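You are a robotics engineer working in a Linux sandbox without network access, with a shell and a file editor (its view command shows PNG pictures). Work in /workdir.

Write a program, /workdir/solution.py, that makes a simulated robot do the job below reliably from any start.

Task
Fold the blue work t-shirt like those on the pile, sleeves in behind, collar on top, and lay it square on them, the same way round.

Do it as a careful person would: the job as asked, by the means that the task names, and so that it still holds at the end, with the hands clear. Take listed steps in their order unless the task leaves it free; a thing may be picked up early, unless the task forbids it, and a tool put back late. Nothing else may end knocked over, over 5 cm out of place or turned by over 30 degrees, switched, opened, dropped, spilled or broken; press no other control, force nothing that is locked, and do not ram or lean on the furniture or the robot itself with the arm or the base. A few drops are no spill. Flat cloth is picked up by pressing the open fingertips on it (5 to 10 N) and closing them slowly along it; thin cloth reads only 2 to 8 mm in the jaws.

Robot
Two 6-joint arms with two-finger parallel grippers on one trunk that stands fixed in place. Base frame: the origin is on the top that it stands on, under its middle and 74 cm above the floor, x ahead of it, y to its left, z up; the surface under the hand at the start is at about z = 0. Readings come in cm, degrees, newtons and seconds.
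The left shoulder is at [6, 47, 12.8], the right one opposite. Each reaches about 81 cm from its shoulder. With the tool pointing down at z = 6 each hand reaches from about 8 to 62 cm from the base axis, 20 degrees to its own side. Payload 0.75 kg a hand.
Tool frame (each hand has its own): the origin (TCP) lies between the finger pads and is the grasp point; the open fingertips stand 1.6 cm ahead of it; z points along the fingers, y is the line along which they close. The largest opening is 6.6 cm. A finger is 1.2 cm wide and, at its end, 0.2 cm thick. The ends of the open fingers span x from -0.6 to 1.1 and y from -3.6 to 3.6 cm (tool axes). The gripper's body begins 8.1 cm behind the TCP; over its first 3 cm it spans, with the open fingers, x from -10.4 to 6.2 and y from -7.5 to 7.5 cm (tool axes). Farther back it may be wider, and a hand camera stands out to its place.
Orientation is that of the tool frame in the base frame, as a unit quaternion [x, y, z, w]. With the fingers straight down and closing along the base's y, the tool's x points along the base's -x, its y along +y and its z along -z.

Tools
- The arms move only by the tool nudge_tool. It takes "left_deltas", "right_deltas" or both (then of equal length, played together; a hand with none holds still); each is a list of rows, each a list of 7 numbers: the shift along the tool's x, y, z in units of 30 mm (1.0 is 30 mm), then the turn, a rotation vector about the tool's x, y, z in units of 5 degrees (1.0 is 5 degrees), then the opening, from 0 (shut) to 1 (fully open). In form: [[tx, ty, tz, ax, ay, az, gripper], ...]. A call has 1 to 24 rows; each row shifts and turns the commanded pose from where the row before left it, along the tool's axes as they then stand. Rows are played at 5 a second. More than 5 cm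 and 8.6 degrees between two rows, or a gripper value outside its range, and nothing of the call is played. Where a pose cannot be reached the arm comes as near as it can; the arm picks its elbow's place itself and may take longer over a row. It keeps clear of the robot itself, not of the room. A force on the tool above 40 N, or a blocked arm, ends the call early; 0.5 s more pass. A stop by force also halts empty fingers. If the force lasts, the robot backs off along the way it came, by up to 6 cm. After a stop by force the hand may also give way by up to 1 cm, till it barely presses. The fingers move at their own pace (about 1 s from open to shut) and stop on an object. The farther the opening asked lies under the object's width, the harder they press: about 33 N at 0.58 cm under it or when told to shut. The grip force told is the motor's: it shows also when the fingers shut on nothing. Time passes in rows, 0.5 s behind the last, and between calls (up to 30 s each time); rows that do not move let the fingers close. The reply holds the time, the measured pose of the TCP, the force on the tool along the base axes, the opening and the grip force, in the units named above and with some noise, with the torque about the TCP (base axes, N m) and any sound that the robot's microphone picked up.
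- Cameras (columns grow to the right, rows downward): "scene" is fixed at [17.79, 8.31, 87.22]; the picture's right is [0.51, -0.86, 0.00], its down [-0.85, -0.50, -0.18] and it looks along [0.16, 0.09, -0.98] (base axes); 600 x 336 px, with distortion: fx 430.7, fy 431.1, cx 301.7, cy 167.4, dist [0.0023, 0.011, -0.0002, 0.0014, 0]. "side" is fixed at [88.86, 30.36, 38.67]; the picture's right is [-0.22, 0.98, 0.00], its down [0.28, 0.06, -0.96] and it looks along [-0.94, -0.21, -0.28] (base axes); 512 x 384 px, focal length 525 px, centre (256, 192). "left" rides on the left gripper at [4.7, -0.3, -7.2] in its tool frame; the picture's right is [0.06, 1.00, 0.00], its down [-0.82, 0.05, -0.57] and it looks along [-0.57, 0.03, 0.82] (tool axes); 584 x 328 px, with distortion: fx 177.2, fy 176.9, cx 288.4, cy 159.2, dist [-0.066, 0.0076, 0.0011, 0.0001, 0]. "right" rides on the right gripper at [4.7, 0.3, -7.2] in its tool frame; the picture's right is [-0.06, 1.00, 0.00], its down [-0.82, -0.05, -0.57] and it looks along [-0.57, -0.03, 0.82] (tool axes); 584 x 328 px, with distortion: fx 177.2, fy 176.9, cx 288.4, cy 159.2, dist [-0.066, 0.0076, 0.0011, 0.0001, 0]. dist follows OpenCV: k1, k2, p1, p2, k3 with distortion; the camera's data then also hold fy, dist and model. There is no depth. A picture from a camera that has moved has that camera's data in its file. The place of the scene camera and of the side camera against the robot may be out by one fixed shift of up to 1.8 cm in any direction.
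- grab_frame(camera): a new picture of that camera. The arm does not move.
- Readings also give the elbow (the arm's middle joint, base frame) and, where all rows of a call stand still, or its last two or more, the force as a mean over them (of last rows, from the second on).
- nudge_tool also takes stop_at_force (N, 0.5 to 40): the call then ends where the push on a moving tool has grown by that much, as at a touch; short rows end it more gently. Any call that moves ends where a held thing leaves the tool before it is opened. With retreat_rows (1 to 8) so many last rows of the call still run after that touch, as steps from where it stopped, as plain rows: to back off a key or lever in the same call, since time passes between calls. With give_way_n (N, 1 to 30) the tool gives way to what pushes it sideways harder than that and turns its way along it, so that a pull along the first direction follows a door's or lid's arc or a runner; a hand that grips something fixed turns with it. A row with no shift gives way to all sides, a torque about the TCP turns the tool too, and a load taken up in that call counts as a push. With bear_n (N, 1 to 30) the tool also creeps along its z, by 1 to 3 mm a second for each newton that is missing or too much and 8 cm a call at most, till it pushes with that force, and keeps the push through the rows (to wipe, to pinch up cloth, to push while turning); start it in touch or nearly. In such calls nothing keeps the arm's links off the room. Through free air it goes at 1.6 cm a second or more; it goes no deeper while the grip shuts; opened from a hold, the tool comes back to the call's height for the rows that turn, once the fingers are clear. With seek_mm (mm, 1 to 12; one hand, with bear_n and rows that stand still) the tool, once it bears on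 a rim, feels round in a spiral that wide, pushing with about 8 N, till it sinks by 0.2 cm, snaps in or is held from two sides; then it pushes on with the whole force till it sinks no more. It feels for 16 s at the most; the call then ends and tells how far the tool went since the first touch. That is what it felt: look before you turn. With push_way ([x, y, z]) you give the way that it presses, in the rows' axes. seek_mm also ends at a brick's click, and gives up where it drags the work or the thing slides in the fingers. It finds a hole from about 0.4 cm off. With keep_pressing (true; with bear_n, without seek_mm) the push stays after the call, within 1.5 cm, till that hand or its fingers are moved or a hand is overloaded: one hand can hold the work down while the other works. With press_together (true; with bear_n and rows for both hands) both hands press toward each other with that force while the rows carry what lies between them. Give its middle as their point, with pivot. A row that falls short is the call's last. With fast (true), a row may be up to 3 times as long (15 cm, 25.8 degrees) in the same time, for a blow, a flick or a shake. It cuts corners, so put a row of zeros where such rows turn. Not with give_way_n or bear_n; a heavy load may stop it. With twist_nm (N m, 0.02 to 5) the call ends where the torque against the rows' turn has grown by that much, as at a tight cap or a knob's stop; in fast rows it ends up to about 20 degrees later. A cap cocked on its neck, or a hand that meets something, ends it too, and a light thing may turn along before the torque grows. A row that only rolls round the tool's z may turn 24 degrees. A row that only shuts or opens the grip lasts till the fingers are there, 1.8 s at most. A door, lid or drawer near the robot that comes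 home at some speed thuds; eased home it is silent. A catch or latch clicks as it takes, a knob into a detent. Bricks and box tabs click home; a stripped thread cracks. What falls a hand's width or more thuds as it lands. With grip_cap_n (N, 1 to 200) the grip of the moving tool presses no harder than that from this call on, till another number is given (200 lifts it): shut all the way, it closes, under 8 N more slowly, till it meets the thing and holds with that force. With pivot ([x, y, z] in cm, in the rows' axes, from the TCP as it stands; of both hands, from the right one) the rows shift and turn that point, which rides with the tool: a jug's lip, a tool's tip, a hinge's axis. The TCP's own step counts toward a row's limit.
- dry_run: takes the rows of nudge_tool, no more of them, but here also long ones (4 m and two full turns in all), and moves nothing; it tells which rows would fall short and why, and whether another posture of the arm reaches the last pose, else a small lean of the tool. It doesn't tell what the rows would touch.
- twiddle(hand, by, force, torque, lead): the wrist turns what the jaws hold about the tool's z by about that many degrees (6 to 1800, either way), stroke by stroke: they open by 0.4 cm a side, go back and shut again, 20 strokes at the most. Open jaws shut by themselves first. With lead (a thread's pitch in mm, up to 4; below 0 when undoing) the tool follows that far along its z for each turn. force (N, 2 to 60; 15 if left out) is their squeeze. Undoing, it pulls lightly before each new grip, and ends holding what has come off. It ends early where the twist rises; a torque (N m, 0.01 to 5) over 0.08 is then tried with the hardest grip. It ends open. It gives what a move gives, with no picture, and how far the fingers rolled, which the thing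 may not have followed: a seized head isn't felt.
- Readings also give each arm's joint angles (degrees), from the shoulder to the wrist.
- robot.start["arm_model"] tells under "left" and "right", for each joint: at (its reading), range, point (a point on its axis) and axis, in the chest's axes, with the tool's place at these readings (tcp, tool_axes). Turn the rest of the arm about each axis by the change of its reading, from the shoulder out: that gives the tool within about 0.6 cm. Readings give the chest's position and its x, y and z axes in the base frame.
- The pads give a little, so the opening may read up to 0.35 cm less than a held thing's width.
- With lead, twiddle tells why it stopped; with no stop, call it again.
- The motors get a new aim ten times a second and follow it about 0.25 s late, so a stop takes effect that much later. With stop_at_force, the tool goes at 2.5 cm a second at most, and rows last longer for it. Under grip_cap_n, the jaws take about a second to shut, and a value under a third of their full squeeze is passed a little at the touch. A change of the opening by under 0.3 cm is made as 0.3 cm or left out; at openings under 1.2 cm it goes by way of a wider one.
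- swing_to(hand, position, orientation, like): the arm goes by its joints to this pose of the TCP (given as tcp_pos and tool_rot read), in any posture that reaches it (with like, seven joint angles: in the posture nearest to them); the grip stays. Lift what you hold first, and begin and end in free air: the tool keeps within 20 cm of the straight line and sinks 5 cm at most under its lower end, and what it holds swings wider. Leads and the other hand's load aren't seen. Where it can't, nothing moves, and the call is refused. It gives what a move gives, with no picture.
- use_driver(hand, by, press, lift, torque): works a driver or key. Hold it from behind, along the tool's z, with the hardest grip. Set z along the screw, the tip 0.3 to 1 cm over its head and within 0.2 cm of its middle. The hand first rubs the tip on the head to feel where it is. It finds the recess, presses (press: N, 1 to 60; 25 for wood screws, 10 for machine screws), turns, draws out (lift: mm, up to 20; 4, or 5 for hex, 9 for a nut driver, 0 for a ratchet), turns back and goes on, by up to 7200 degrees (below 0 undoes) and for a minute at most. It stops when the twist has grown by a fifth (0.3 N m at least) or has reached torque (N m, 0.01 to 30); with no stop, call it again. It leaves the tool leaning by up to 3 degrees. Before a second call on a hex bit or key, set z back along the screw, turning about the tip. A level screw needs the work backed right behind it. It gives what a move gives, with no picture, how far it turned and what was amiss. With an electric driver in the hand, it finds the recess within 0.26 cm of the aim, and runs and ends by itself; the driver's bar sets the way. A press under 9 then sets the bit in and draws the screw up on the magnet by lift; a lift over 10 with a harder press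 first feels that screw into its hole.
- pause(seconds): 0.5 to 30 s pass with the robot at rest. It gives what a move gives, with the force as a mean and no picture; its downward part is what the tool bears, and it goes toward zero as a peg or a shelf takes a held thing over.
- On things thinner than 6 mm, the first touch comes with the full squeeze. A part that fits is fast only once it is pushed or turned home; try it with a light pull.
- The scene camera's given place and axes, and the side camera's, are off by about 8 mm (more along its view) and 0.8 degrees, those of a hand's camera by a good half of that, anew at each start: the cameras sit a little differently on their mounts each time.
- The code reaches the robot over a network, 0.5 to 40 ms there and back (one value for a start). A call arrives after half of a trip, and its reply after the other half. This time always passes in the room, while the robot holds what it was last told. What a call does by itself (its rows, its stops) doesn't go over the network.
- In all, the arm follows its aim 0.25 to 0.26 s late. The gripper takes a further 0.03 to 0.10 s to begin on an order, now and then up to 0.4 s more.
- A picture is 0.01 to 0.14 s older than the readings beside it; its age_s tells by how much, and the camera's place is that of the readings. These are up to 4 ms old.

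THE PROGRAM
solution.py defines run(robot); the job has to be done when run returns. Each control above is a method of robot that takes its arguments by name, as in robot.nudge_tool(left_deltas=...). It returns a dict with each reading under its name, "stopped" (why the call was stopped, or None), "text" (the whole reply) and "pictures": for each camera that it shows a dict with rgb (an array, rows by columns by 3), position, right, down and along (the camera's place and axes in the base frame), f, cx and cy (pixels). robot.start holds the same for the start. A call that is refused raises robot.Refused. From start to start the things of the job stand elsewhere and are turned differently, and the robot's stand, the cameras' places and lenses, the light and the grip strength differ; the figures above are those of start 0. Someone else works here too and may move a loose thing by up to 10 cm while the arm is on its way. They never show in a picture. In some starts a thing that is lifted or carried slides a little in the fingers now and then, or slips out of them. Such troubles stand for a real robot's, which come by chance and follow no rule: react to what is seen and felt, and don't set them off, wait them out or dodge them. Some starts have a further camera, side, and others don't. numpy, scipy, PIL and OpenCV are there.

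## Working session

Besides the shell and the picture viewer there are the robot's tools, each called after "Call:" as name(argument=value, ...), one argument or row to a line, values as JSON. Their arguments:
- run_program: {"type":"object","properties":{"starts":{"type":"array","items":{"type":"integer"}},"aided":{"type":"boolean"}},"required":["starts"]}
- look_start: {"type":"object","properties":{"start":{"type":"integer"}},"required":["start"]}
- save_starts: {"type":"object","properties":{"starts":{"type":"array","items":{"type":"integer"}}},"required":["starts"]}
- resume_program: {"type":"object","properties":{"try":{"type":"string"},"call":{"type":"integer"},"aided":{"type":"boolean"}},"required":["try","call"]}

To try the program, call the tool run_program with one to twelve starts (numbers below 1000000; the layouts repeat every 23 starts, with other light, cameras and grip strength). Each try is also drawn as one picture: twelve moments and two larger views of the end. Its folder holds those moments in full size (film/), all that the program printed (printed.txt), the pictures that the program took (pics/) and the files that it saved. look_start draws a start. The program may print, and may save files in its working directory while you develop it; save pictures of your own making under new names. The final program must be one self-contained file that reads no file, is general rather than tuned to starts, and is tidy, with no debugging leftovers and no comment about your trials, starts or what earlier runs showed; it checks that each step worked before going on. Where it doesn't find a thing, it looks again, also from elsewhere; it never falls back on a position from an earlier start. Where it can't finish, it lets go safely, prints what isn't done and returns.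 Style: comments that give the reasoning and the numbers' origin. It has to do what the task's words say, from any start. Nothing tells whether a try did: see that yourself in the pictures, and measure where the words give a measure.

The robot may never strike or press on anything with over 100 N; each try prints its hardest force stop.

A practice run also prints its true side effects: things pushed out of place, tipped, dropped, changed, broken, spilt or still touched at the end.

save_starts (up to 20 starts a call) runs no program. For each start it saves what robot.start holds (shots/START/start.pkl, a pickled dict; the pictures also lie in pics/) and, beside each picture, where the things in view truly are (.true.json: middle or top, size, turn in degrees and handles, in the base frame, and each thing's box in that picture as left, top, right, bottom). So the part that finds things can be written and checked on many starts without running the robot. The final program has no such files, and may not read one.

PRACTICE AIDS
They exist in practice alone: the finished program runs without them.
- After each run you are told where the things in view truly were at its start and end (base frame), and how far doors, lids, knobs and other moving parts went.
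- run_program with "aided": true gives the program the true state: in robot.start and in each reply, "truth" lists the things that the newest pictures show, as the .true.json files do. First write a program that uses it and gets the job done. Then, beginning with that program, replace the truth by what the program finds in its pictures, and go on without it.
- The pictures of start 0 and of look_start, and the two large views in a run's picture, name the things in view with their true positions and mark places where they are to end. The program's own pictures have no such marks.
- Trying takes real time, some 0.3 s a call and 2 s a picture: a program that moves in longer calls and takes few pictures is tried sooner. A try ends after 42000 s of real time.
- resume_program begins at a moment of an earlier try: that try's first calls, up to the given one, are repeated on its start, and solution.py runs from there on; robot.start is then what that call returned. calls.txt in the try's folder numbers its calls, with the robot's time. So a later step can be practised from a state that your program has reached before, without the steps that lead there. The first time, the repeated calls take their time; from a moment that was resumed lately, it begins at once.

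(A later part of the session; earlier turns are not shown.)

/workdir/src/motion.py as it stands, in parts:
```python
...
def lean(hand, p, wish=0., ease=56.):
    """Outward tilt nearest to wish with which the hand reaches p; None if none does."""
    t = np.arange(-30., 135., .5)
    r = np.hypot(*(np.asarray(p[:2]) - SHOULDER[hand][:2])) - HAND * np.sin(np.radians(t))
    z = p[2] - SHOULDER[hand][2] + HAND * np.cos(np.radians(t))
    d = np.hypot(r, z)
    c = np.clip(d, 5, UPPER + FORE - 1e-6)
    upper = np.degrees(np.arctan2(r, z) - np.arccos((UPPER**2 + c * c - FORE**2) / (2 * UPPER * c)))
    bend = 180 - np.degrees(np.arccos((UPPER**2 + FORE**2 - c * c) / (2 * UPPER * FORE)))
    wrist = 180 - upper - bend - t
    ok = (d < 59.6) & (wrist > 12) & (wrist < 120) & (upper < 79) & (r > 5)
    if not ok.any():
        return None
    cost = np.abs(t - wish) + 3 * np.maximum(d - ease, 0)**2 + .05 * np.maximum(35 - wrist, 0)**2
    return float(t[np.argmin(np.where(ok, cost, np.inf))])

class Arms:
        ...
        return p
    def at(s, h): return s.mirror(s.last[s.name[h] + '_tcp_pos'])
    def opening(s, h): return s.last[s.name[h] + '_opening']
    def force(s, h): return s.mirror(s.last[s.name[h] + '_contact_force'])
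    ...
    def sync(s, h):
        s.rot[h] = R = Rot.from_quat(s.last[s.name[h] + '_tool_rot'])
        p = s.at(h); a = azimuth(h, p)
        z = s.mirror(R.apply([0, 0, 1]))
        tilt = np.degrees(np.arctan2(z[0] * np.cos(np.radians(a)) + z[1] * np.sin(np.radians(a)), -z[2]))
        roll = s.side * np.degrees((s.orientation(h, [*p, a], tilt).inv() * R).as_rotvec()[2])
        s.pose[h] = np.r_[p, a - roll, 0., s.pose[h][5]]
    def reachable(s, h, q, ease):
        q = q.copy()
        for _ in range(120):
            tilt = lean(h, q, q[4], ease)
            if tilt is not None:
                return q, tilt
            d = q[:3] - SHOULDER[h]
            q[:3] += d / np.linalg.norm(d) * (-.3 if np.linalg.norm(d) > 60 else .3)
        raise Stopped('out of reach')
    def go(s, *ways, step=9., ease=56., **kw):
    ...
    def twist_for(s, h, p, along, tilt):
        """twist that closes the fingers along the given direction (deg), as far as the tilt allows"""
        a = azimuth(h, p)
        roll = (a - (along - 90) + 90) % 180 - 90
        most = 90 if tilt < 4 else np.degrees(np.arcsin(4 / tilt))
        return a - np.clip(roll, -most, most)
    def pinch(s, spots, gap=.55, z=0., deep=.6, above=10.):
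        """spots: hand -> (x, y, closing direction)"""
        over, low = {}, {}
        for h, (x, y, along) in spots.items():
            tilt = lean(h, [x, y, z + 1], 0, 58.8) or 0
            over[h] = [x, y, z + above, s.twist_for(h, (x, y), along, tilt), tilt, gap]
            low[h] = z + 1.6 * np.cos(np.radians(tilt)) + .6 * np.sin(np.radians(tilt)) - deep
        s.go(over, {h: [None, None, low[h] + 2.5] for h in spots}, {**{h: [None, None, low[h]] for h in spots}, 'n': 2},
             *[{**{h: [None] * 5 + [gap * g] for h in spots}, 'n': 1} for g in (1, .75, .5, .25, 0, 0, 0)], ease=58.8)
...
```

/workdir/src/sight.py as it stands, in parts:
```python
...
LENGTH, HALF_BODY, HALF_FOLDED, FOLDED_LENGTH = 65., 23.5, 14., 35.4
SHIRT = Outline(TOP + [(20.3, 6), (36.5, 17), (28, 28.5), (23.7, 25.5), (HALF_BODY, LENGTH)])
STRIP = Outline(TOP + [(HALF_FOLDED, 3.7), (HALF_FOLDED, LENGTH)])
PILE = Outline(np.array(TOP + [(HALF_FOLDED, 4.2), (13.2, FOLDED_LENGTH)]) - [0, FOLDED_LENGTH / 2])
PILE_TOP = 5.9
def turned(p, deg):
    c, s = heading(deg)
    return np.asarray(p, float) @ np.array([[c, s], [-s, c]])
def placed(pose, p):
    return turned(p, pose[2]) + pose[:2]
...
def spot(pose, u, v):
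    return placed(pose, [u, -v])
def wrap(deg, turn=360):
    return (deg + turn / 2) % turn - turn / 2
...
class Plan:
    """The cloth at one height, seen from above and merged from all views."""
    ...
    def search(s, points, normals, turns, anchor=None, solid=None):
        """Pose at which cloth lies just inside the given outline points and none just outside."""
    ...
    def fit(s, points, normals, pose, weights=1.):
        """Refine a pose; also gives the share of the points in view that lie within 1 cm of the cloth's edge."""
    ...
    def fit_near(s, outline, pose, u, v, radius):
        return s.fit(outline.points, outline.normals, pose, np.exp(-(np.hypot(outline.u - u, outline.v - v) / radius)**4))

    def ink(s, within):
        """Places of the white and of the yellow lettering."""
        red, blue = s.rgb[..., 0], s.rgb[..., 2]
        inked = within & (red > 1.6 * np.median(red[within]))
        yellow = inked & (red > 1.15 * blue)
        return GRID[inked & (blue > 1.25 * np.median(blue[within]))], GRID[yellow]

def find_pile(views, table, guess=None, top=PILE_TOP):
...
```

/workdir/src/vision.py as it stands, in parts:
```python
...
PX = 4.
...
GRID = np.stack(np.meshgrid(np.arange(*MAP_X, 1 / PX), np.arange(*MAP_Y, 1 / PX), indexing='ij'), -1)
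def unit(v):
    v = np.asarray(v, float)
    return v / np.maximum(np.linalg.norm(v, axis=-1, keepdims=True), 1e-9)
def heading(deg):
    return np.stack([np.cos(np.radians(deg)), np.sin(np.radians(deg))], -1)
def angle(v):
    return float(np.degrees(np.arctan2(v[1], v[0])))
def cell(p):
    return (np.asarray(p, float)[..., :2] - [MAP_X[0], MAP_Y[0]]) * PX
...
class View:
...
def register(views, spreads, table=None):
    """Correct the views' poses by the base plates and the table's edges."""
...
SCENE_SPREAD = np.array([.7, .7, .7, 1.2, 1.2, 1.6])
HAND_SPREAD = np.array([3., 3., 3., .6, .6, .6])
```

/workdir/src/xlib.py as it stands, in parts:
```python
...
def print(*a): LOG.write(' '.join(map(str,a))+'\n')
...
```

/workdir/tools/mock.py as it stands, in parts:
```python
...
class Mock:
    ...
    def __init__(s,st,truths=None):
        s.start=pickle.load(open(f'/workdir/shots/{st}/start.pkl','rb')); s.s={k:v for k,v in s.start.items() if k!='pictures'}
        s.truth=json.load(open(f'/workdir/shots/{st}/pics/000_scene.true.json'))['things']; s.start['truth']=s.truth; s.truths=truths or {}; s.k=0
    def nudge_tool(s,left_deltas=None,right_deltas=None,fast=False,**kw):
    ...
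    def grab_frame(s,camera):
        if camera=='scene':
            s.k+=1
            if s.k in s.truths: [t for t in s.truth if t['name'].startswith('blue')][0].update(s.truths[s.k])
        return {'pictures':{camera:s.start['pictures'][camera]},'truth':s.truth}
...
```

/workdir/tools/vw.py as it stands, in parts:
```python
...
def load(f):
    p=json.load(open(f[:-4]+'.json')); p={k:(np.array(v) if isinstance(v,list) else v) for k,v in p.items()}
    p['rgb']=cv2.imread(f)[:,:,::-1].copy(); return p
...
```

View /workdir/out/a.png

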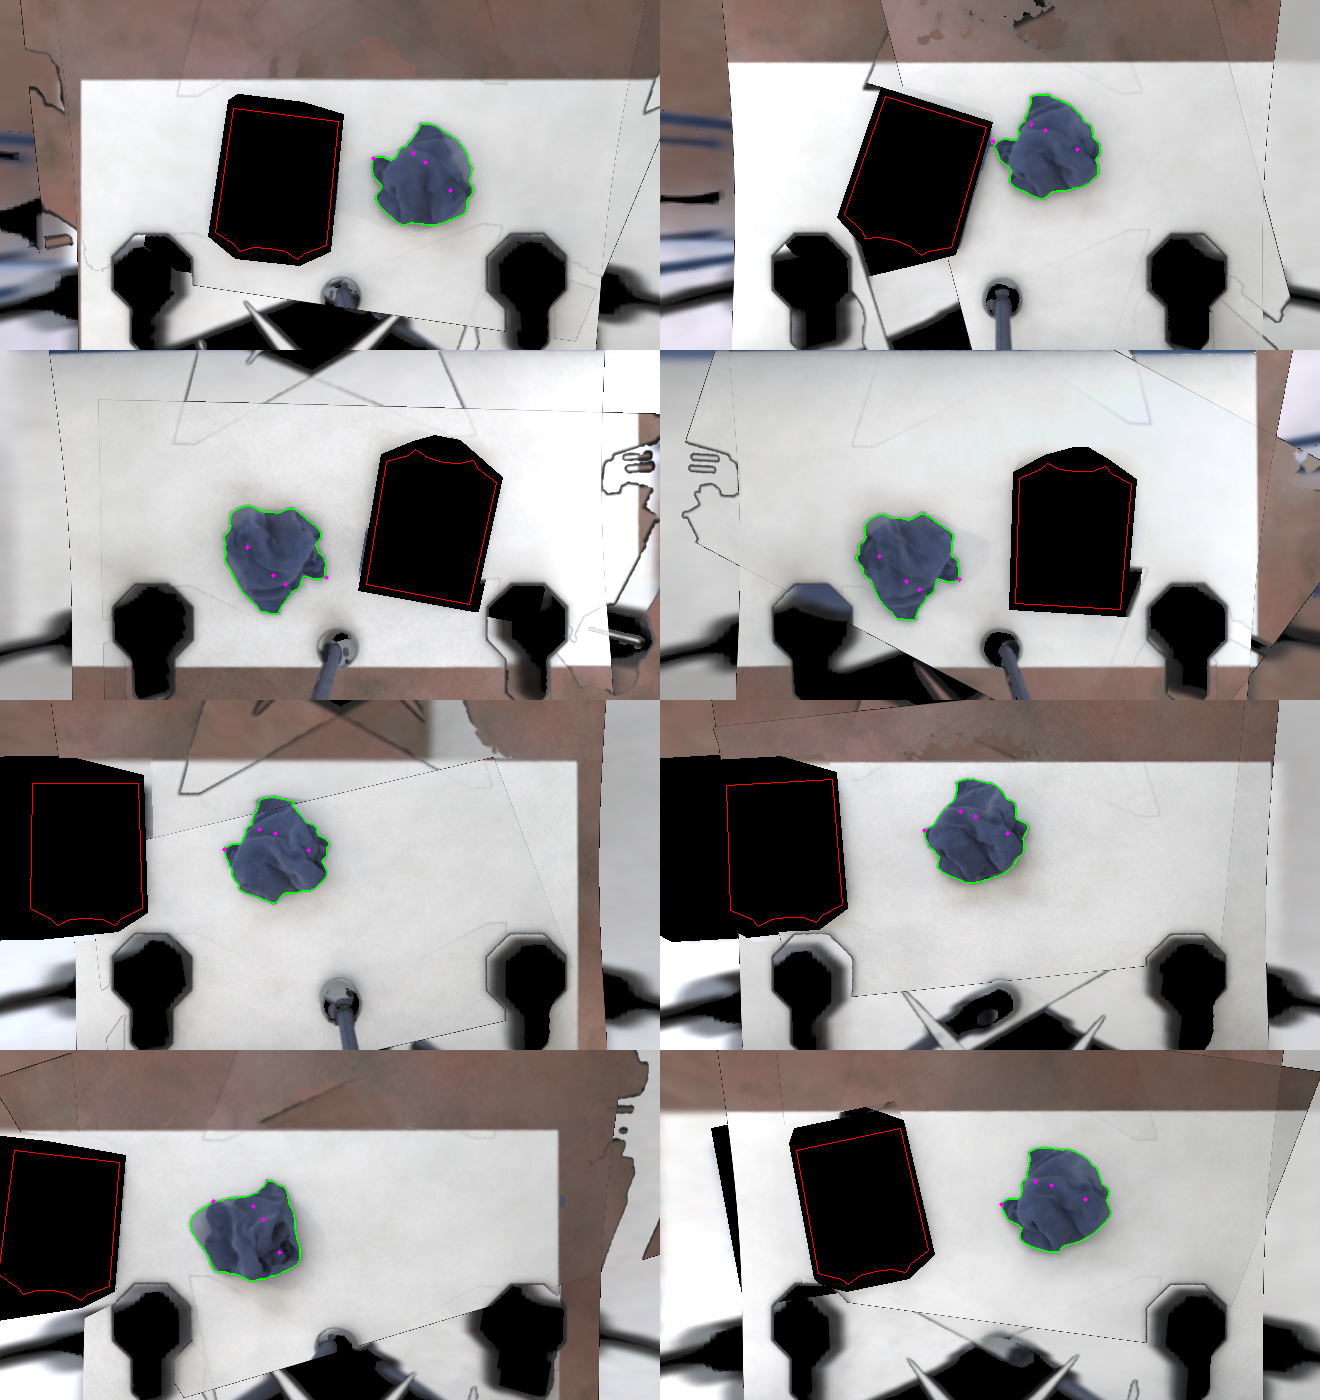

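```bash
cd /workdir; cat > src/arms.py <<'E'
from sight import *
import time  # DBG
from dbg import *  # DBG

P, N = 'P', 'N'
BOTH = (P, N)
SIGN = {P: 1, N: -1}
SHOULDER = {h: np.array([6., 47. * SIGN[h], 12.8]) for h in BOTH}
UPPER, FORE, HAND = 30.58, 30.0, 19.97
DOWN = Rot.from_quat([0, 1, 0, 0])
OUT = 'outward'

class Stopped(Exception):
    """A step has not gone as planned."""

def azimuth(hand, p):
    return angle(np.asarray(p[:2]) - SHOULDER[hand][:2])

def lean(hand, p, wish=0., ease=56.):
    """Outward tilt nearest to wish with which the hand reaches p; None if none does."""
    t = np.arange(-30., 135., .5)
    r = np.hypot(*(np.asarray(p[:2]) - SHOULDER[hand][:2])) - HAND * np.sin(np.radians(t))
    z = p[2] - SHOULDER[hand][2] + HAND * np.cos(np.radians(t))
    d = np.hypot(r, z)
    c = np.clip(d, 5, UPPER + FORE - 1e-6)
    upper = np.degrees(np.arctan2(r, z) - np.arccos((UPPER**2 + c * c - FORE**2) / (2 * UPPER * c)))
    bend = 180 - np.degrees(np.arccos((UPPER**2 + FORE**2 - c * c) / (2 * UPPER * FORE)))
    wrist = 180 - upper - bend - t
    ok = (d < 59.6) & (wrist > 12) & (wrist < 120) & (upper < 79) & (r > 5)
    if not ok.any():
        return None
    cost = np.abs(t - wish) + 3 * np.maximum(d - ease, 0)**2 + .05 * np.maximum(35 - wrist, 0)**2
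    return float(t[np.argmin(np.where(ok, cost, np.inf))])

def can_pinch(hand, p, most=38):
    tilt = lean(hand, [p[0], p[1], 1], 0, 58.8)
    return tilt is not None and tilt <= most and np.linalg.norm(p[:2] - SHOULDER[hand][:2]) > 16 and np.linalg.norm(p[:2]) > 11

class Arms:
    """pose = x, y, z, twist, wished tilt, grip in the mirrored frame"""
    def __init__(s, robot):
        s.robot, s.side, s.last = robot, 1, robot.start
        s.name = {P: 'left', N: 'right'}
        s.pose, s.rot = {}, {}
        for h in BOTH:
            s.pose[h] = np.r_[np.zeros(5), min(1., s.opening(h) / 6.6) if s.opening(h) > .6 else 0.]
            s.sync(h)
    def swap(s):
        s.side = -s.side
        s.name, s.rot = ({P: d[N], N: d[P]} for d in (s.name, s.rot))
        s.pose = {P: s.pose[N] * [1, -1, 1, -1, 1, 1], N: s.pose[P] * [1, -1, 1, -1, 1, 1]}
    def mirror(s, p):
        return np.array(p, float) * [1, s.side, 1]
    def at(s, h):
        return s.mirror(s.last[s.name[h] + '_tcp_pos'])
    def opening(s, h):
        return s.last[s.name[h] + '_opening']
    def holds(s, h):
        return s.pose[h][5] == 0 and s.opening(h) > .08
    def orientation(s, h, q, tilt):
        a = azimuth(h, q)
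        return Rot.from_euler('ZY', [s.side * a, -tilt], degrees=True) * DOWN * Rot.from_euler('z', s.side * (a - q[3]), degrees=True)
    def sync(s, h):
        s.rot[h] = R = Rot.from_quat(s.last[s.name[h] + '_tool_rot'])
        p = s.at(h)
        a = azimuth(h, p)
        z = s.mirror(R.apply([0, 0, 1]))
        tilt = np.degrees(np.arctan2(z[:2] @ heading(a), -z[2]))
        roll = s.side * np.degrees((s.orientation(h, [*p, a], tilt).inv() * R).as_rotvec()[2])
        s.pose[h] = np.r_[p, a - roll, 0., s.pose[h][5]]
    def reachable(s, h, q, ease):
        q = q.copy()
        for _ in range(120):
            tilt = lean(h, q, q[4], ease)
            if tilt is not None:
                return q, tilt
            d = q[:3] - SHOULDER[h]
            q[:3] += -.3 * unit(d) if np.linalg.norm(d) > 62 else .3 * unit(d * [1, 1, 0])
        raise Stopped('out of reach')
    def go(s, *ways, step=9., ease=56.):
        hands = [h for h in BOTH if any(h in w for w in ways)]
        cur = {h: s.pose[h].copy() for h in hands}
        rows, poses, fast = {h: [] for h in hands}, [], False
        pos, rot = {h: s.pose[h][:3].copy() for h in hands}, {h: s.rot[h] for h in hands}
        for w in ways:
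            goal = {h: cur[h].copy() for h in hands}
            for h in hands:
                for i, v in enumerate(w.get(h, ())):
                    if v is not None:
                        goal[h][i] = azimuth(h, goal[h]) if v is OUT else v
            n = w.get('rows') or int(np.ceil(max(1, *[np.linalg.norm(goal[h][:3] - cur[h][:3]) / w.get('step', step) for h in hands])))
            for k in range(1, n + 1):
                aim = {}
                for h in hands:
                    q, tilt = s.reachable(h, cur[h] + (goal[h] - cur[h]) * k / n, ease)
                    aim[h] = q, s.orientation(h, q, tilt)
                    if k == n and np.linalg.norm(q[:3]-goal[h][:3])>.5: log('   clipped',h,rr(goal[h][:3]),rr(q[:3]))  # DBG
                turn = {h: (rot[h].inv() * aim[h][1]).as_rotvec() for h in hands}
                parts = int(np.ceil(max(1, *[max(np.degrees(np.linalg.norm(turn[h])) / 22, np.linalg.norm(aim[h][0][:3] - pos[h]) / 14) for h in hands])))
                shift = {h: (aim[h][0][:3] - pos[h]) / parts for h in hands}
                for _ in range(parts):
                    for h in hands:
                        rv = turn[h] / parts
                        rows[h].append([float(v) for v in (*rot[h].inv().apply(s.mirror(shift[h])) / 3, *np.degrees(rv) / 5, np.clip(aim[h][0][5], 0, 1))])
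                        fast |= bool(np.linalg.norm(shift[h]) > 4.95 or np.degrees(np.linalg.norm(rv)) > 8.5)
                        pos[h], rot[h] = pos[h] + shift[h], rot[h] * Rot.from_rotvec(rv)
                    poses.append({h: (np.r_[pos[h], aim[h][0][3:]], rot[h]) for h in hands})
            cur = goal
        for i in range(0, len(poses), 24):
            try:
                s.last = s.robot.nudge_tool(**{s.name[h] + '_deltas': rows[h][i:i + 24] for h in hands}, fast=fast)
            except s.robot.Refused as refusal:
                raise Stopped(str(refusal))
            for h, (q, R) in poses[min(i + 24, len(poses)) - 1].items():
                s.pose[h], s.rot[h] = q, R
            log_move(s, hands, len(poses))  # DBG
            if s.last['stopped'] or 'out of reach' in s.last['text']:
                for h in hands:
                    s.sync(h)
                raise Stopped(s.last['stopped'] or 'a row fell short')
    def twist_for(s, h, p, along, tilt):
        """twist that closes the fingers along the given direction (deg), as far as the tilt allows"""
        a = azimuth(h, p)
        most = 90 if tilt < 4 else np.degrees(np.arcsin(4 / tilt))
        return a - np.clip(wrap(a - along + 90, 180), -most, most)
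    def pinch(s, spots, gap=.55, z=0., deep=.6, above=10., twists=None):
        """spots: hand -> (x, y, closing direction)"""
        over, low = {}, {}
        for h, (x, y, along) in spots.items():
            tilt = lean(h, [x, y, z + 1], 0, 58.8) or 0
            over[h] = [x, y, z + above, s.twist_for(h, (x, y), along, tilt), tilt, gap]
            low[h] = z + 1.6 * np.cos(np.radians(tilt)) + .6 * np.sin(np.radians(tilt)) - deep
        s.go(over, {h: [None, None, low[h] + 2.5] for h in spots}, {**{h: [None, None, low[h]] for h in spots}, 'rows': 2},
             *[{**{h: [None] * 5 + [gap * g] for h in spots}, 'rows': 1} for g in (1, .75, .5, .25, 0, 0, 0)], ease=58.8)
        if not all(map(s.holds, spots)):
            raise Stopped('the pinch is empty')
    def release(s, hands, gap=.45, up=12):
        s.go({**{h: [None, None, s.pose[h][2] + .1, None, None, gap] for h in hands}, 'rows': 1},
             {**{h: [None, None, s.pose[h][2] + .5] for h in hands}, 'rows': 3},
             {h: [None, None, s.pose[h][2] + up] for h in hands}, step=4.5)
E
cat > src/dbg.py <<'E'
import time, os, pickle, numpy as np, cv2
import sight as S
LOG=open('log.txt','a',buffering=1); T0=time.time()
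try: ST=int(os.getcwd().split('start')[-1].split('_')[0])
except ValueError: ST=0
LOOKS=[]
def log(*a): LOG.write(' '.join(map(str,a))+'\n')
def rr(v,n=1): return np.round(np.array(v,float),n).tolist()
def log_move(s,hands,n):
    L=s.last
    log(f"t={L['time']} w={time.time()-T0:.0f} n={n}", *[f"{h}{rr(s.pose[h][[0,1,2,3]])} t{np.degrees(np.arccos(np.clip(-s.rot[h].apply([0,0,1])[2],-1,1))):.0f} e{rr(s.at(h)-s.pose[h][:3])} F{rr(s.mirror(L[s.name[h]+'_contact_force']),0)} o{s.opening(h)}" for h in hands])
    ex=[l for l in L['text'].split('\n') if l.strip() and (not l.startswith(('left','right','time','chest','stops so')) or 'reach' in l)]
    if ex: log('    >>',ex)
def remember(job,replies):
    tr={}
    for r in replies:
        for t in r.get('truth',[]):
            if t['name'].startswith('blue'): tr['tee']=t
            elif t['name'].startswith('folded') and t['centre'][2]>4: tr['pile']=t
    LOOKS.append(dict(cams=[list(r['pictures'])[0] for r in replies],side=job.arms.side,truth=tr,table=job.table,pile=job.pile,pose={h:q.copy() for h,q in job.arms.pose.items()},tag=None))
    pickle.dump(LOOKS,open('looks.pkl','wb'))
    if 'tee' in tr: t=tr['tee']; log('  # truth',{k:t[k] for k in ('centre','own_corners','neck','lies_open','top_z') if k in t},tr.get('pile',{}).get('centre'),tr.get('pile',{}).get('yaw'))
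def draw(plan,lines=(),dots=(),truth=None,side=1):
    im=np.clip(plan.rgb*300,0,255).astype(np.uint8)[:,:,::-1].copy(); im=cv2.resize(im,None,fx=2,fy=2,interpolation=cv2.INTER_CUBIC)
    C=lambda p:(S.cell(np.array(p,float))[...,::-1]*2+.5).round().astype(np.int32)
    for x in range(0,70,10):
        for y in range(-80,81,10): cv2.circle(im,tuple(C([x,y]).tolist()),3 if x*y==0 else 1,(90,90,90),-1)
    for l,c in zip(lines,[(0,0,255),(0,200,0),(0,160,255),(255,0,255)]*3): cv2.polylines(im,[C(l)],False,c,1,cv2.LINE_AA)
    for d in dots: cv2.circle(im,tuple(C(d).tolist()),4,(0,255,255),-1)
    if truth and 'tee' in truth:
        for k in truth['tee']['own_corners']+[truth['tee']['neck']]: cv2.circle(im,tuple(C([k[0],k[1]*side]).tolist()),3,(255,0,255),-1)
    return im[::-1,::-1]
def note(tag,plan,lines=(),dots=(),**kw):
    L=LOOKS[-1]; L['tag']=tag; pickle.dump(LOOKS,open('looks.pkl','wb'))
    log('  #',len(LOOKS)-1,tag,{k:rr(v,2) for k,v in kw.items()},'area',round(plan.area),'dots',rr(dots))
    cv2.imwrite(f'v{len(LOOKS)-1:02d}_{tag}.jpg',draw(plan,lines,dots,L['truth'],L['side']))
def snap(job,tag,cams=('scene','side')):
    rs=[]
    for c in cams:
        try: rs.append(job.robot.grab_frame(camera=c))
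        except job.robot.Refused: pass
    remember(job,rs); LOOKS[-1]['tag']=tag; pickle.dump(LOOKS,open('looks.pkl','wb')); log('  #',len(LOOKS)-1,tag)
E
cat > src/job.py <<'E'
from arms import *

LOOKOUT = {h: [30, 50 * SIGN[h], 40, -90 * SIGN[h], 0, 1] for h in BOTH}
INSET = 1.9
FOLD_TOP = np.array([HALF_FOLDED, 3.7])

def protrusions(plan, radius=5.):
    """Tips of the cloth's outline, the one that sticks out farthest first: (place, direction into the cloth)."""
    core = plan.distance < -radius
    beyond = cv2.distanceTransform((~core).astype(np.uint8), cv2.DIST_L2, 5) / PX * plan.cloth
    tips = []
    for _ in range(4):
        tip = GRID[np.unravel_index(beyond.argmax(), beyond.shape)]
        tips.append((tip, inward(plan, tip)))
        beyond[np.linalg.norm(GRID - tip, axis=-1) < 8] = 0
    return tips

def inward(plan, tip):
    return unit(GRID[plan.cloth & (np.linalg.norm(GRID - tip, axis=-1) < 4)].mean(0) - tip)

def extreme(plan, direction, around=None, radius=None):
    points = GRID[plan.cloth]
    if around is not None:
        points = points[np.linalg.norm(points - around, axis=1) < radius]
    if len(points) < 20:
        raise Stopped('no cloth where it should lie')
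    tip = points[(points @ unit(direction)).argmax()]
    return tip, inward(plan, tip)

def at_tip(tip, into):
    return (*(tip + (INSET + .3) * into), angle(into) + 90)

class Job:
    def __init__(s, robot):
        s.robot, s.arms = robot, Arms(robot)
        s.table = s.pile = s.scene = None

    def views(s, hands=BOTH):
        a = s.arms
        if any(np.abs(a.pose[h] - LOOKOUT[h]).max() > 1 for h in hands):
            a.go({h: LOOKOUT[h] for h in hands}, step=13)
        cameras = ['scene'] + [a.name[h] for h in hands]
        replies = [s.robot.grab_frame(camera=c) for c in cameras]
        remember(s, replies)  # DBG
        views = [View(r['pictures'][c], a.side) for r, c in zip(replies, cameras)]
        if s.scene is None:
            s.table = register(views, np.array([SCENE_SPREAD] + [HAND_SPREAD] * len(hands)))
            s.scene = views[0]
        else:
            views[0].pos, views[0].axes = s.scene.pos, s.scene.axes
            if hands:
                register(views[1:], np.array([HAND_SPREAD] * len(hands)), s.table)
        return views

    def look(s, hands=BOTH, hanging=False):
        return Plan(s.views(hands), s.table, pile=s.pile, hanging=hanging)

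    def survey(s):
        s.arms.go({h: [None, None, max(28, s.arms.pose[h][2])] for h in BOTH})
        views = s.views()
        s.pile, cover = find_pile(views, s.table)
        if s.pile[1] < 0:
            s.arms.swap()
            s.scene.mirror()
            s.table, s.pile = s.table[[0, 1, 3, 2]], s.pile * [1, -1, -1] + [0, 0, 180]
        s.home = s.pile.copy()
        s.square = 90. if wrap(s.pile[2]) > 0 else -90.
        log('  # table', rr(s.table), 'pile', rr(s.pile), cover)  # DBG

    def see_pile(s, guess, top=PILE_TOP):
        views = s.views()
        s.pile, cover = find_pile(views, s.table, guess, top)
        if s.pile is None:
            s.pile = guess
        log('  # pile', rr(s.pile), 'wanted', rr(guess), round(cover, 2))  # DBG
        return views

    def push_pile(s, shift, turn, lengthwise):
        a, pile = s.arms, s.pile
        way = unit(turned(shift, -pile[2]))
        axis = int(lengthwise)
        normal = np.eye(2)[axis] * np.sign(way[axis])
        depth = (HALF_FOLDED + .1 if not lengthwise else 17.7 if way[1] > 0 else 16.5) + .9
        turn = np.clip(wrap(turn), *np.array([-.5, .5]) * np.linalg.norm(shift))
        aside = 170 * np.radians(turn) / np.linalg.norm(shift) * np.array([way[1], -way[0]])
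        touch = aside - way * (depth + aside @ normal) / (way @ normal)
        end = pile + [*shift, turn]
        start, stop = placed(pile, touch - 2.8 * normal), placed(end, touch)
        twist = a.twist_for(P, (start + stop) / 2, pile[2] + 90 - 90 * axis, 0)
        a.go({P: [*start, 16, twist, 0, 1]}, {P: [*start, 3.6]}, ease=58.5)
        a.go({P: [*placed(pile, touch)]}, {P: [*stop, 3.6, twist + turn]}, {'rows': 1}, step=2.8, ease=58.5)
        a.go({P: [*placed(end, touch - 3 * normal), 4]}, {P: [None, None, 20]}, {P: LOOKOUT[P]}, ease=58.5)
        return end

    def slide_pile(s, goal, tolerance, top=PILE_TOP):
        for _ in range(6):
            shift = goal[:2] - s.pile[:2]
            across, along = np.abs(turned(shift, -s.pile[2]))
            if max(across, along) < tolerance:
                return
            axis = heading(s.pile[2] + 90)
            passes_plate = across > 5 and max(goal[1], s.pile[1]) > 27 and min(goal[1], s.pile[1]) < 66
            if passes_plate and s.pile[0] < 35.5:
                shift, lengthwise = axis * (37.3 - s.pile[0]) / axis[0], True
            elif passes_plate and goal[0] < 35.5:
                shift, lengthwise = np.array([36.5 - s.pile[0], shift[1]]), False
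            elif min(across, along) < .4 * max(across, along):
                lengthwise = along > across
            else:
                lengthwise = shift[0] > 0
                shift = axis * (shift @ axis) if lengthwise else shift - axis * (shift @ axis)
            s.see_pile(s.push_pile(shift, goal[2] - s.pile[2], lengthwise), top)

    def make_room(s):
        if s.pile[1] < 49:
            end = np.nan_to_num(s.table[2], nan=99)
            s.slide_pile(np.array([37.3, min(53, end - 12), s.square]), 2.5)

    def pair(s, x, y, z, span):
        return {h: [np.broadcast_to(x, 2)[i], y + SIGN[h] * span / 2, z, None, 0] for i, h in enumerate(BOTH)}

    def stretch(s, x, y, z, span, step, most):
        a = s.arms
        while True:
            reached = np.linalg.norm(a.at(P) - a.at(N))
            if span - reached > 2 or span >= most:
                log('  # span', round(reached, 1))  # DBG
                return reached
            span += step
            a.go(s.pair(x, y, z, span))

    def take_corner(s, attempt):
        a = s.arms
        plan = s.look(hanging=True)
        tip, into = protrusions(plan)[attempt % 3]
        note('heap', plan, dots=[tip, at_tip(tip, into)[:2]])  # DBG
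        if not can_pinch(N, tip + 2 * into, 30):
            a.pinch({P: at_tip(tip, into)})
            a.go({P: [None, None, 24, None, 0]}, {P: [30, 4, 24, OUT]}, {P: [27, -6, 2.5, OUT]}, step=6)
            a.release([P])
            plan = s.look(hanging=True)
            tip, into = extreme(plan, [0, -1], [27, -6], 9)
            note('handed', plan, dots=[tip, at_tip(tip, into)[:2]])  # DBG
        a.pinch({N: at_tip(tip, into)})

    def take_tail(s, holder):
        a, sign = s.arms, SIGN[holder]
        other = N if holder == P else P
        a.go({holder: [None, None, max(25, a.pose[holder][2]), None, 0]}, {holder: [26, 26 * sign, 79, OUT]}, {'rows': 1}, step=8)
        a.go({holder: [26, 3 * sign, 66, OUT]}, {holder: [30, 36 * sign, 50, OUT]}, step=5)
        plan = s.look([other], hanging=True)
        tip, into = extreme(plan, [0, -sign])
        note('tail', plan, dots=[tip, at_tip(tip, into)[:2]])  # DBG
        a.pinch({other: at_tip(tip, into)})
        way = s.pair(36, -6, 52, 52)
        a.go({other: [None, None, 15, None, 0]}, {h: way[h][:3] + [OUT, 0] for h in BOTH}, step=7)
        return s.stretch(36, -6, 52, 52, 4.5, 76)

    def take_shoulder(s, span):
        a = s.arms
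        a.go(s.pair(28, -7, 47, span), {'rows': 1}, s.pair(53, -7, 9, span), step=4.9)
        a.release([P], up=6)
        plan = s.look([P], hanging=True)
        part = (SHIRT.u < 5) & (SHIRT.v < 34)
        pose = plan.search(SHIRT.points[part], SHIRT.normals[part], range(10, 70, 5), (np.array([-HALF_BODY, -LENGTH]), a.pose[N][:2], 12))
        pose, share = plan.fit_near(SHIRT, pose, -18, 6, 17)
        if share > .6:
            place = (*spot(pose, -FOLD_TOP[0] + .7, FOLD_TOP[1] + INSET), pose[2] + 20)
        else:
            place = at_tip(*extreme(plan, [-1, .75]))
        note('lobe', plan, [placed(pose, SHIRT.corners)], [place[:2], extreme(plan, [-1, .75])[0]], pose=pose, share=share)  # DBG
        a.pinch({P: place})
        way = s.pair(46, -2, 54, 50)
        ways = [{P: [None, None, 15, None, 0]}]
        if ST % 2:  # DBG
            ways += [{P: [30, 8, 40, OUT], N: [40, -15, 12, OUT]}, {P: [30, 4, 66, OUT], N: [34, -12, 14, OUT]}, {'rows': 1}]  # DBG
        a.go(*ways, {h: way[h][:3] + [OUT, 0] for h in BOTH}, step=7)
        return s.stretch(46, -2, 54, 50, 4, 66)

    def lay(s, span, ends):
        a, y = s.arms, s.middle
        ends = np.array(ends)
        a.go(s.pair(61, y, 53, span), {'rows': 2}, step=5)
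        snap(s, 'hang')  # DBG
        a.go(s.pair(58, y, 38, span), s.pair(ends + 22, y, 11, span), s.pair(ends + 5, y, 3, span), s.pair(ends, y, 2.2, span), step=4.9)
        a.release(BOTH)

    def far_side(s, plan):
        part = SHIRT.u > -10
        pose = plan.search(SHIRT.points[part], SHIRT.normals[part], range(-20, 31, 5), (np.zeros(2), np.array([22, 32]), 25))
        pose, _ = plan.fit(SHIRT.points[part], SHIRT.normals[part], pose)
        return plan.fit_near(SHIRT, pose, 14, 4, 20), plan.fit_near(SHIRT, pose, 20, LENGTH, 22)

    def flip(s, top, hem):
        a = s.arms
        spots = {P: (*spot(top, FOLD_TOP[0], FOLD_TOP[1] + INSET), top[2]), N: (*spot(hem, HALF_FOLDED, LENGTH - INSET), hem[2])}
        if not all(can_pinch(h, np.array(spots[h][:2])) for h in BOTH):
            raise Stopped('the fold line is out of reach')
        a.pinch(spots)
        span = np.linalg.norm(a.pose[P][:2] - a.pose[N][:2])
        way = s.pair(50, s.middle, 52, span)
        a.go({h: [None, None, 14, None, 0] for h in BOTH}, {h: way[h][:3] + [0, 0] for h in BOTH}, step=6)
        s.lay(s.stretch(50, s.middle, 52, span, 2.5, 62), [5.5, 11.5])

    def fold_over(s, plan, top, hem):
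        a = s.arms
        near = [plan.fit_near(STRIP, pose, -HALF_FOLDED, v, 12)[0] for pose, v in ((top, 14), (hem, LENGTH - 10))]
        ends = [spot(near[0], HALF_FOLDED, 14), spot(near[1], HALF_FOLDED, LENGTH - 10)]
        along = unit(ends[0] - ends[1])
        across = np.array([along[1], -along[0]])
        sleeve, _ = plan.fit_near(SHIRT, top, 28, 12, 14)
        picks = {P: spot(sleeve, *((33.5, 17.5) if ST % 4 < 2 else (29, 14.5))), N: spot(hem, HALF_BODY - INSET, LENGTH - INSET)}
        if picks[P][0] > np.nan_to_num(s.table[0], nan=99) - 3:
            picks[P] = spot(sleeve, 28, 14)
        note('over', plan, [ends], list(picks.values()))  # DBG
        a.pinch({P: (*picks[P], sleeve[2] + 90), N: (*picks[N], hem[2] + 90)})
        ways = []
        for turn in np.radians(np.linspace(15, 180, 12)):
            way = {}
            for h, p in picks.items():
                radius = (p - ends[0]) @ across
                way[h] = [*(p - radius * across * (1 - np.cos(turn))), 1.5 + 1.2 * turn / np.pi + .75 * radius * np.sin(turn), None, 0]
            ways.append(way)
        a.go(*ways, step=4.9)
        a.release(BOTH)

    def fold_sides(s):
        s.middle = min(0., s.pile[1] - 51)
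        for attempt in range(2):
            s.take_corner(attempt)
            span = s.take_tail(N)
            if span > 66:
                span = s.take_shoulder(span)
            s.lay(span, [11, 7])
            face_up = None
            for flips in range(4):
                plan = s.look()
                (top, top_share), (hem, hem_share) = s.far_side(plan)
                _, yellow = plan.ink(plan.distance < -2)
                note('laid', plan, [placed(top, SHIRT.points[SHIRT.v < 30]), placed(hem, SHIRT.points[SHIRT.v > 35])], top=top, hem=hem, shares=[top_share, hem_share], yellow=len(yellow) / PX**2)  # DBG
                if min(top_share, hem_share) < .35:
                    break
                if face_up is False and flips:
                    return s.fold_over(plan, top, hem)
                face_up = bool(face_up) or len(yellow) > 2 * PX**2
                s.flip(top, hem)
                face_up = not face_up
        raise Stopped('the shirt does not lie flat')

    def find_strip(s, plan, collar):
        pose = plan.search(STRIP.points, STRIP.normals, range(-15, 31, 5), (np.zeros(2), np.array(collar), 20))
        pose, share = plan.fit(STRIP.points, STRIP.normals, pose)
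        top, top_share = plan.fit_near(STRIP, pose, 0, 4, 20)
        note('strip', plan, [placed(pose, STRIP.points), placed(top, STRIP.points[STRIP.v < 20])], pose=pose, shares=[share, top_share])  # DBG
        return pose, top

    def pull_aside(s):
        a = s.arms
        pose, _ = s.find_strip(s.look(), [20, 32])
        grip = spot(pose, 0, LENGTH - 3)
        a.pinch({N: (*grip, pose[2])})
        a.go({N: [max(grip[0], 34), grip[1] - 10, 2.5, None, 0]}, {N: [37, -7 - (LENGTH - 3), 2.5]}, step=3.5)
        a.release([N])

    def stack(s):
        a = s.arms
        toward = s.square > 0
        s.slide_pile(np.array([36. if toward else 29.5, 11., s.square]), 2.)
        views = s.see_pile(s.pile)
        _, top = s.find_strip(Plan(views, s.table, pile=s.pile), [26, -7])
        u, v = ((11.8, 5.2), (10, 5.5), (12.5, 4.8))[ST % 3]
        sides = {P: -1, N: 1} if toward else {P: 1, N: -1}
        picks = {h: spot(top, sides[h] * u, v) for h in BOTH}
        a.pinch({h: (*picks[h], top[2] + 90 * (ST % 3 < 2)) for h in BOTH}, gap=.6)
        held = angle(picks[P] - picks[N]) % 360
        twist = {h: a.pose[h][3] for h in BOTH}
        final = 90 + wrap(s.pile[2] - s.square)
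        def pair(middle, z, turn):
            return {h: [*(middle + SIGN[h] * (u + .3) * heading(turn)), z, twist[h] + wrap(turn - held), 0] for h in BOTH}
        def over(from_collar, z):
            return pair(spot(s.pile, 0, from_collar - FOLDED_LENGTH / 2), PILE_TOP + z, final)
        middle, hang = (picks[P] + picks[N]) / 2, LENGTH - v
        hem = 2 * FOLDED_LENGTH - LENGTH + 1
        a.go(pair(middle, 10, held), pair(middle - [0, 4], 36, held), pair(np.array([24, -6]), 62, held + wrap(final - held) / 3), pair(np.array([26, -2]), 66, final), {'rows': 2}, step=4.5)
        snap(s, 'up')  # DBG
        a.go(over(hem, hang + .5), {'rows': 4}, step=3)
        snap(s, 'above')  # DBG
        a.go(over(FOLDED_LENGTH, FOLDED_LENGTH - v + 1), step=3.5)
        snap(s, 'reverse')  # DBG
        a.go(over(v + 3, 5.5), over(v, 3), step=3.5)
        snap(s, 'down')  # DBG
        a.release(BOTH)
        plan = Plan(s.views(), s.table, PILE_TOP + 1)
        note('done', plan, [placed(s.pile, PILE.points)])  # DBG

def run(robot):
    job = Job(robot)
    try:
        job.survey()
        job.make_room()
        job.fold_sides()
        job.pull_aside()
        job.stack()
        job.slide_pile(job.home, 1.8, PILE_TOP + 1)
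    except Stopped as why:
        log('STOPPED', why)  # DBG
        snap(job, 'stopped')  # DBG
        print('Not done:', why)
E
cat > tools/t_tip.py <<'E'
import sys,os,pickle,time; sys.path[:0]=['/workdir/src','/workdir/tools']; os.chdir('/tmp')
from job import *
np.set_printoptions(precision=1,suppress=True,linewidth=200)
for s in (8,9,3,14,16,4,6,7):
    d=pickle.load(open(f'/workdir/runs/009_start{s}/survey.pkl','rb'))
    V=[View(d[1][1]['scene'],1),View(d[3][1]['left'],1),View(d[3][1]['right'],1)]
    tb=register(V,np.array([SCENE_SPREAD,HAND_SPREAD,HAND_SPREAD]))
    T=d[5][2]; p,q=find_pile(V,tb); pl=Plan(V,tb,pile=p,hanging=True)
    print(s,[[round(float(np.linalg.norm(t-T['tee']['own_corners'][1][:2])),1) for t,_ in protrusions(pl,r)] for r in (3.,5.,7.)])
E
python tools/t_tip.py
```

```text
8 [[0.4, 26.0, 15.0, 18.3], [0.4, 17.4, 26.0, 18.3], [0.4, 17.4, 26.0, 18.3]]
9 [[1.0, 14.9, 26.5, 18.4], [1.0, 15.4, 26.5, 11.1], [1.0, 15.4, 26.5, 11.1]]
3 [[0.7, 14.6, 12.4, 25.8], [0.6, 14.6, 25.8, 12.4], [17.9, 0.6, 25.8, 12.4]]
14 [[0.2, 15.0, 25.8, 12.9], [0.2, 15.0, 25.8, 12.9], [0.2, 15.0, 25.8, 19.8]]
16 [[0.7, 26.2, 15.0, 10.9], [0.7, 26.2, 15.0, 12.0], [0.7, 17.3, 26.2, 12.0]]
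4 [[15.6, 0.9, 12.5, 24.1], [15.6, 0.9, 24.7, 12.5], [15.6, 0.9, 24.7, 16.9]]
6 [[0.5, 14.8, 22.2, 17.8], [1.4, 15.8, 26.3, 10.6], [1.4, 15.8, 26.3, 10.6]]
7 [[15.1, 3.0, 12.1, 25.3], [16.6, 3.0, 25.3, 17.5], [16.6, 3.0, 25.3, 16.8]]
```

```bash
cd /workdir; python - <<'E'
import sys,os,pickle,time; sys.path[:0]=['/workdir/src','/workdir/tools']; os.chdir('/tmp')
from job import *
def tips(plan,sig):
    soft=cv2.GaussianBlur(plan.cloth.astype(np.float32),(0,0),sig*PX); sc=np.where(plan.cloth,soft,9); out=[]
    for _ in range(2):
        i=np.unravel_index(sc.argmin(),sc.shape); out.append((GRID[i],sc[i])); sc[np.linalg.norm(GRID-GRID[i],axis=-1)<8]=9
    return out
for s in (8,9,3,14,16,4,6,7):
    d=pickle.load(open(f'/workdir/runs/009_start{s}/survey.pkl','rb'))
    V=[View(d[1][1]['scene'],1),View(d[3][1]['left'],1),View(d[3][1]['right'],1)]
    tb=register(V,np.array([SCENE_SPREAD,HAND_SPREAD,HAND_SPREAD]))
    T=d[5][2]; p,q=find_pile(V,tb)
    for hg in (False,True):
        pl=Plan(V,tb,pile=p,hanging=hg)
        print(s,hg,[[(round(float(np.linalg.norm(t-T['tee']['own_corners'][1][:2])),1),round(float(v),2)) for t,v in tips(pl,r)] for r in (2.5,4.)])
E
```

```text
8 False [[(0.4, 0.3), (14.8, 0.33)], [(0.4, 0.28), (14.8, 0.32)]]
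8 True [[(0.4, 0.29), (26.0, 0.35)], [(0.4, 0.27), (17.4, 0.3)]]
9 False [[(1.0, 0.28), (14.9, 0.32)], [(1.0, 0.26), (14.9, 0.3)]]
9 True [[(1.0, 0.28), (14.9, 0.31)], [(1.0, 0.26), (14.9, 0.29)]]
3 False [[(0.4, 0.3), (15.1, 0.33)], [(0.4, 0.28), (15.1, 0.31)]]
3 True [[(0.6, 0.29), (14.6, 0.34)], [(0.6, 0.28), (14.6, 0.31)]]
14 False [[(0.2, 0.3), (15.0, 0.32)], [(0.2, 0.29), (15.0, 0.3)]]
14 True [[(0.2, 0.3), (15.0, 0.31)], [(0.2, 0.28), (15.0, 0.3)]]
16 False [[(0.4, 0.31), (21.0, 0.34)], [(0.4, 0.31), (15.0, 0.32)]]
16 True [[(0.7, 0.31), (15.0, 0.33)], [(0.7, 0.29), (15.0, 0.31)]]
4 False [[(14.5, 0.32), (25.9, 0.33)], [(14.5, 0.32), (0.4, 0.33)]]
4 True [[(14.8, 0.29), (0.9, 0.32)], [(14.8, 0.25), (0.9, 0.29)]]
6 False [[(14.5, 0.33), (26.4, 0.37)], [(15.7, 0.31), (26.4, 0.35)]]
6 True [[(0.5, 0.31), (14.8, 0.34)], [(0.5, 0.29), (15.8, 0.31)]]
7 False [[(0.5, 0.29), (14.7, 0.32)], [(0.5, 0.28), (14.7, 0.31)]]
7 True [[(15.1, 0.32), (1.6, 0.33)], [(16.6, 0.28), (3.0, 0.3)]]
```

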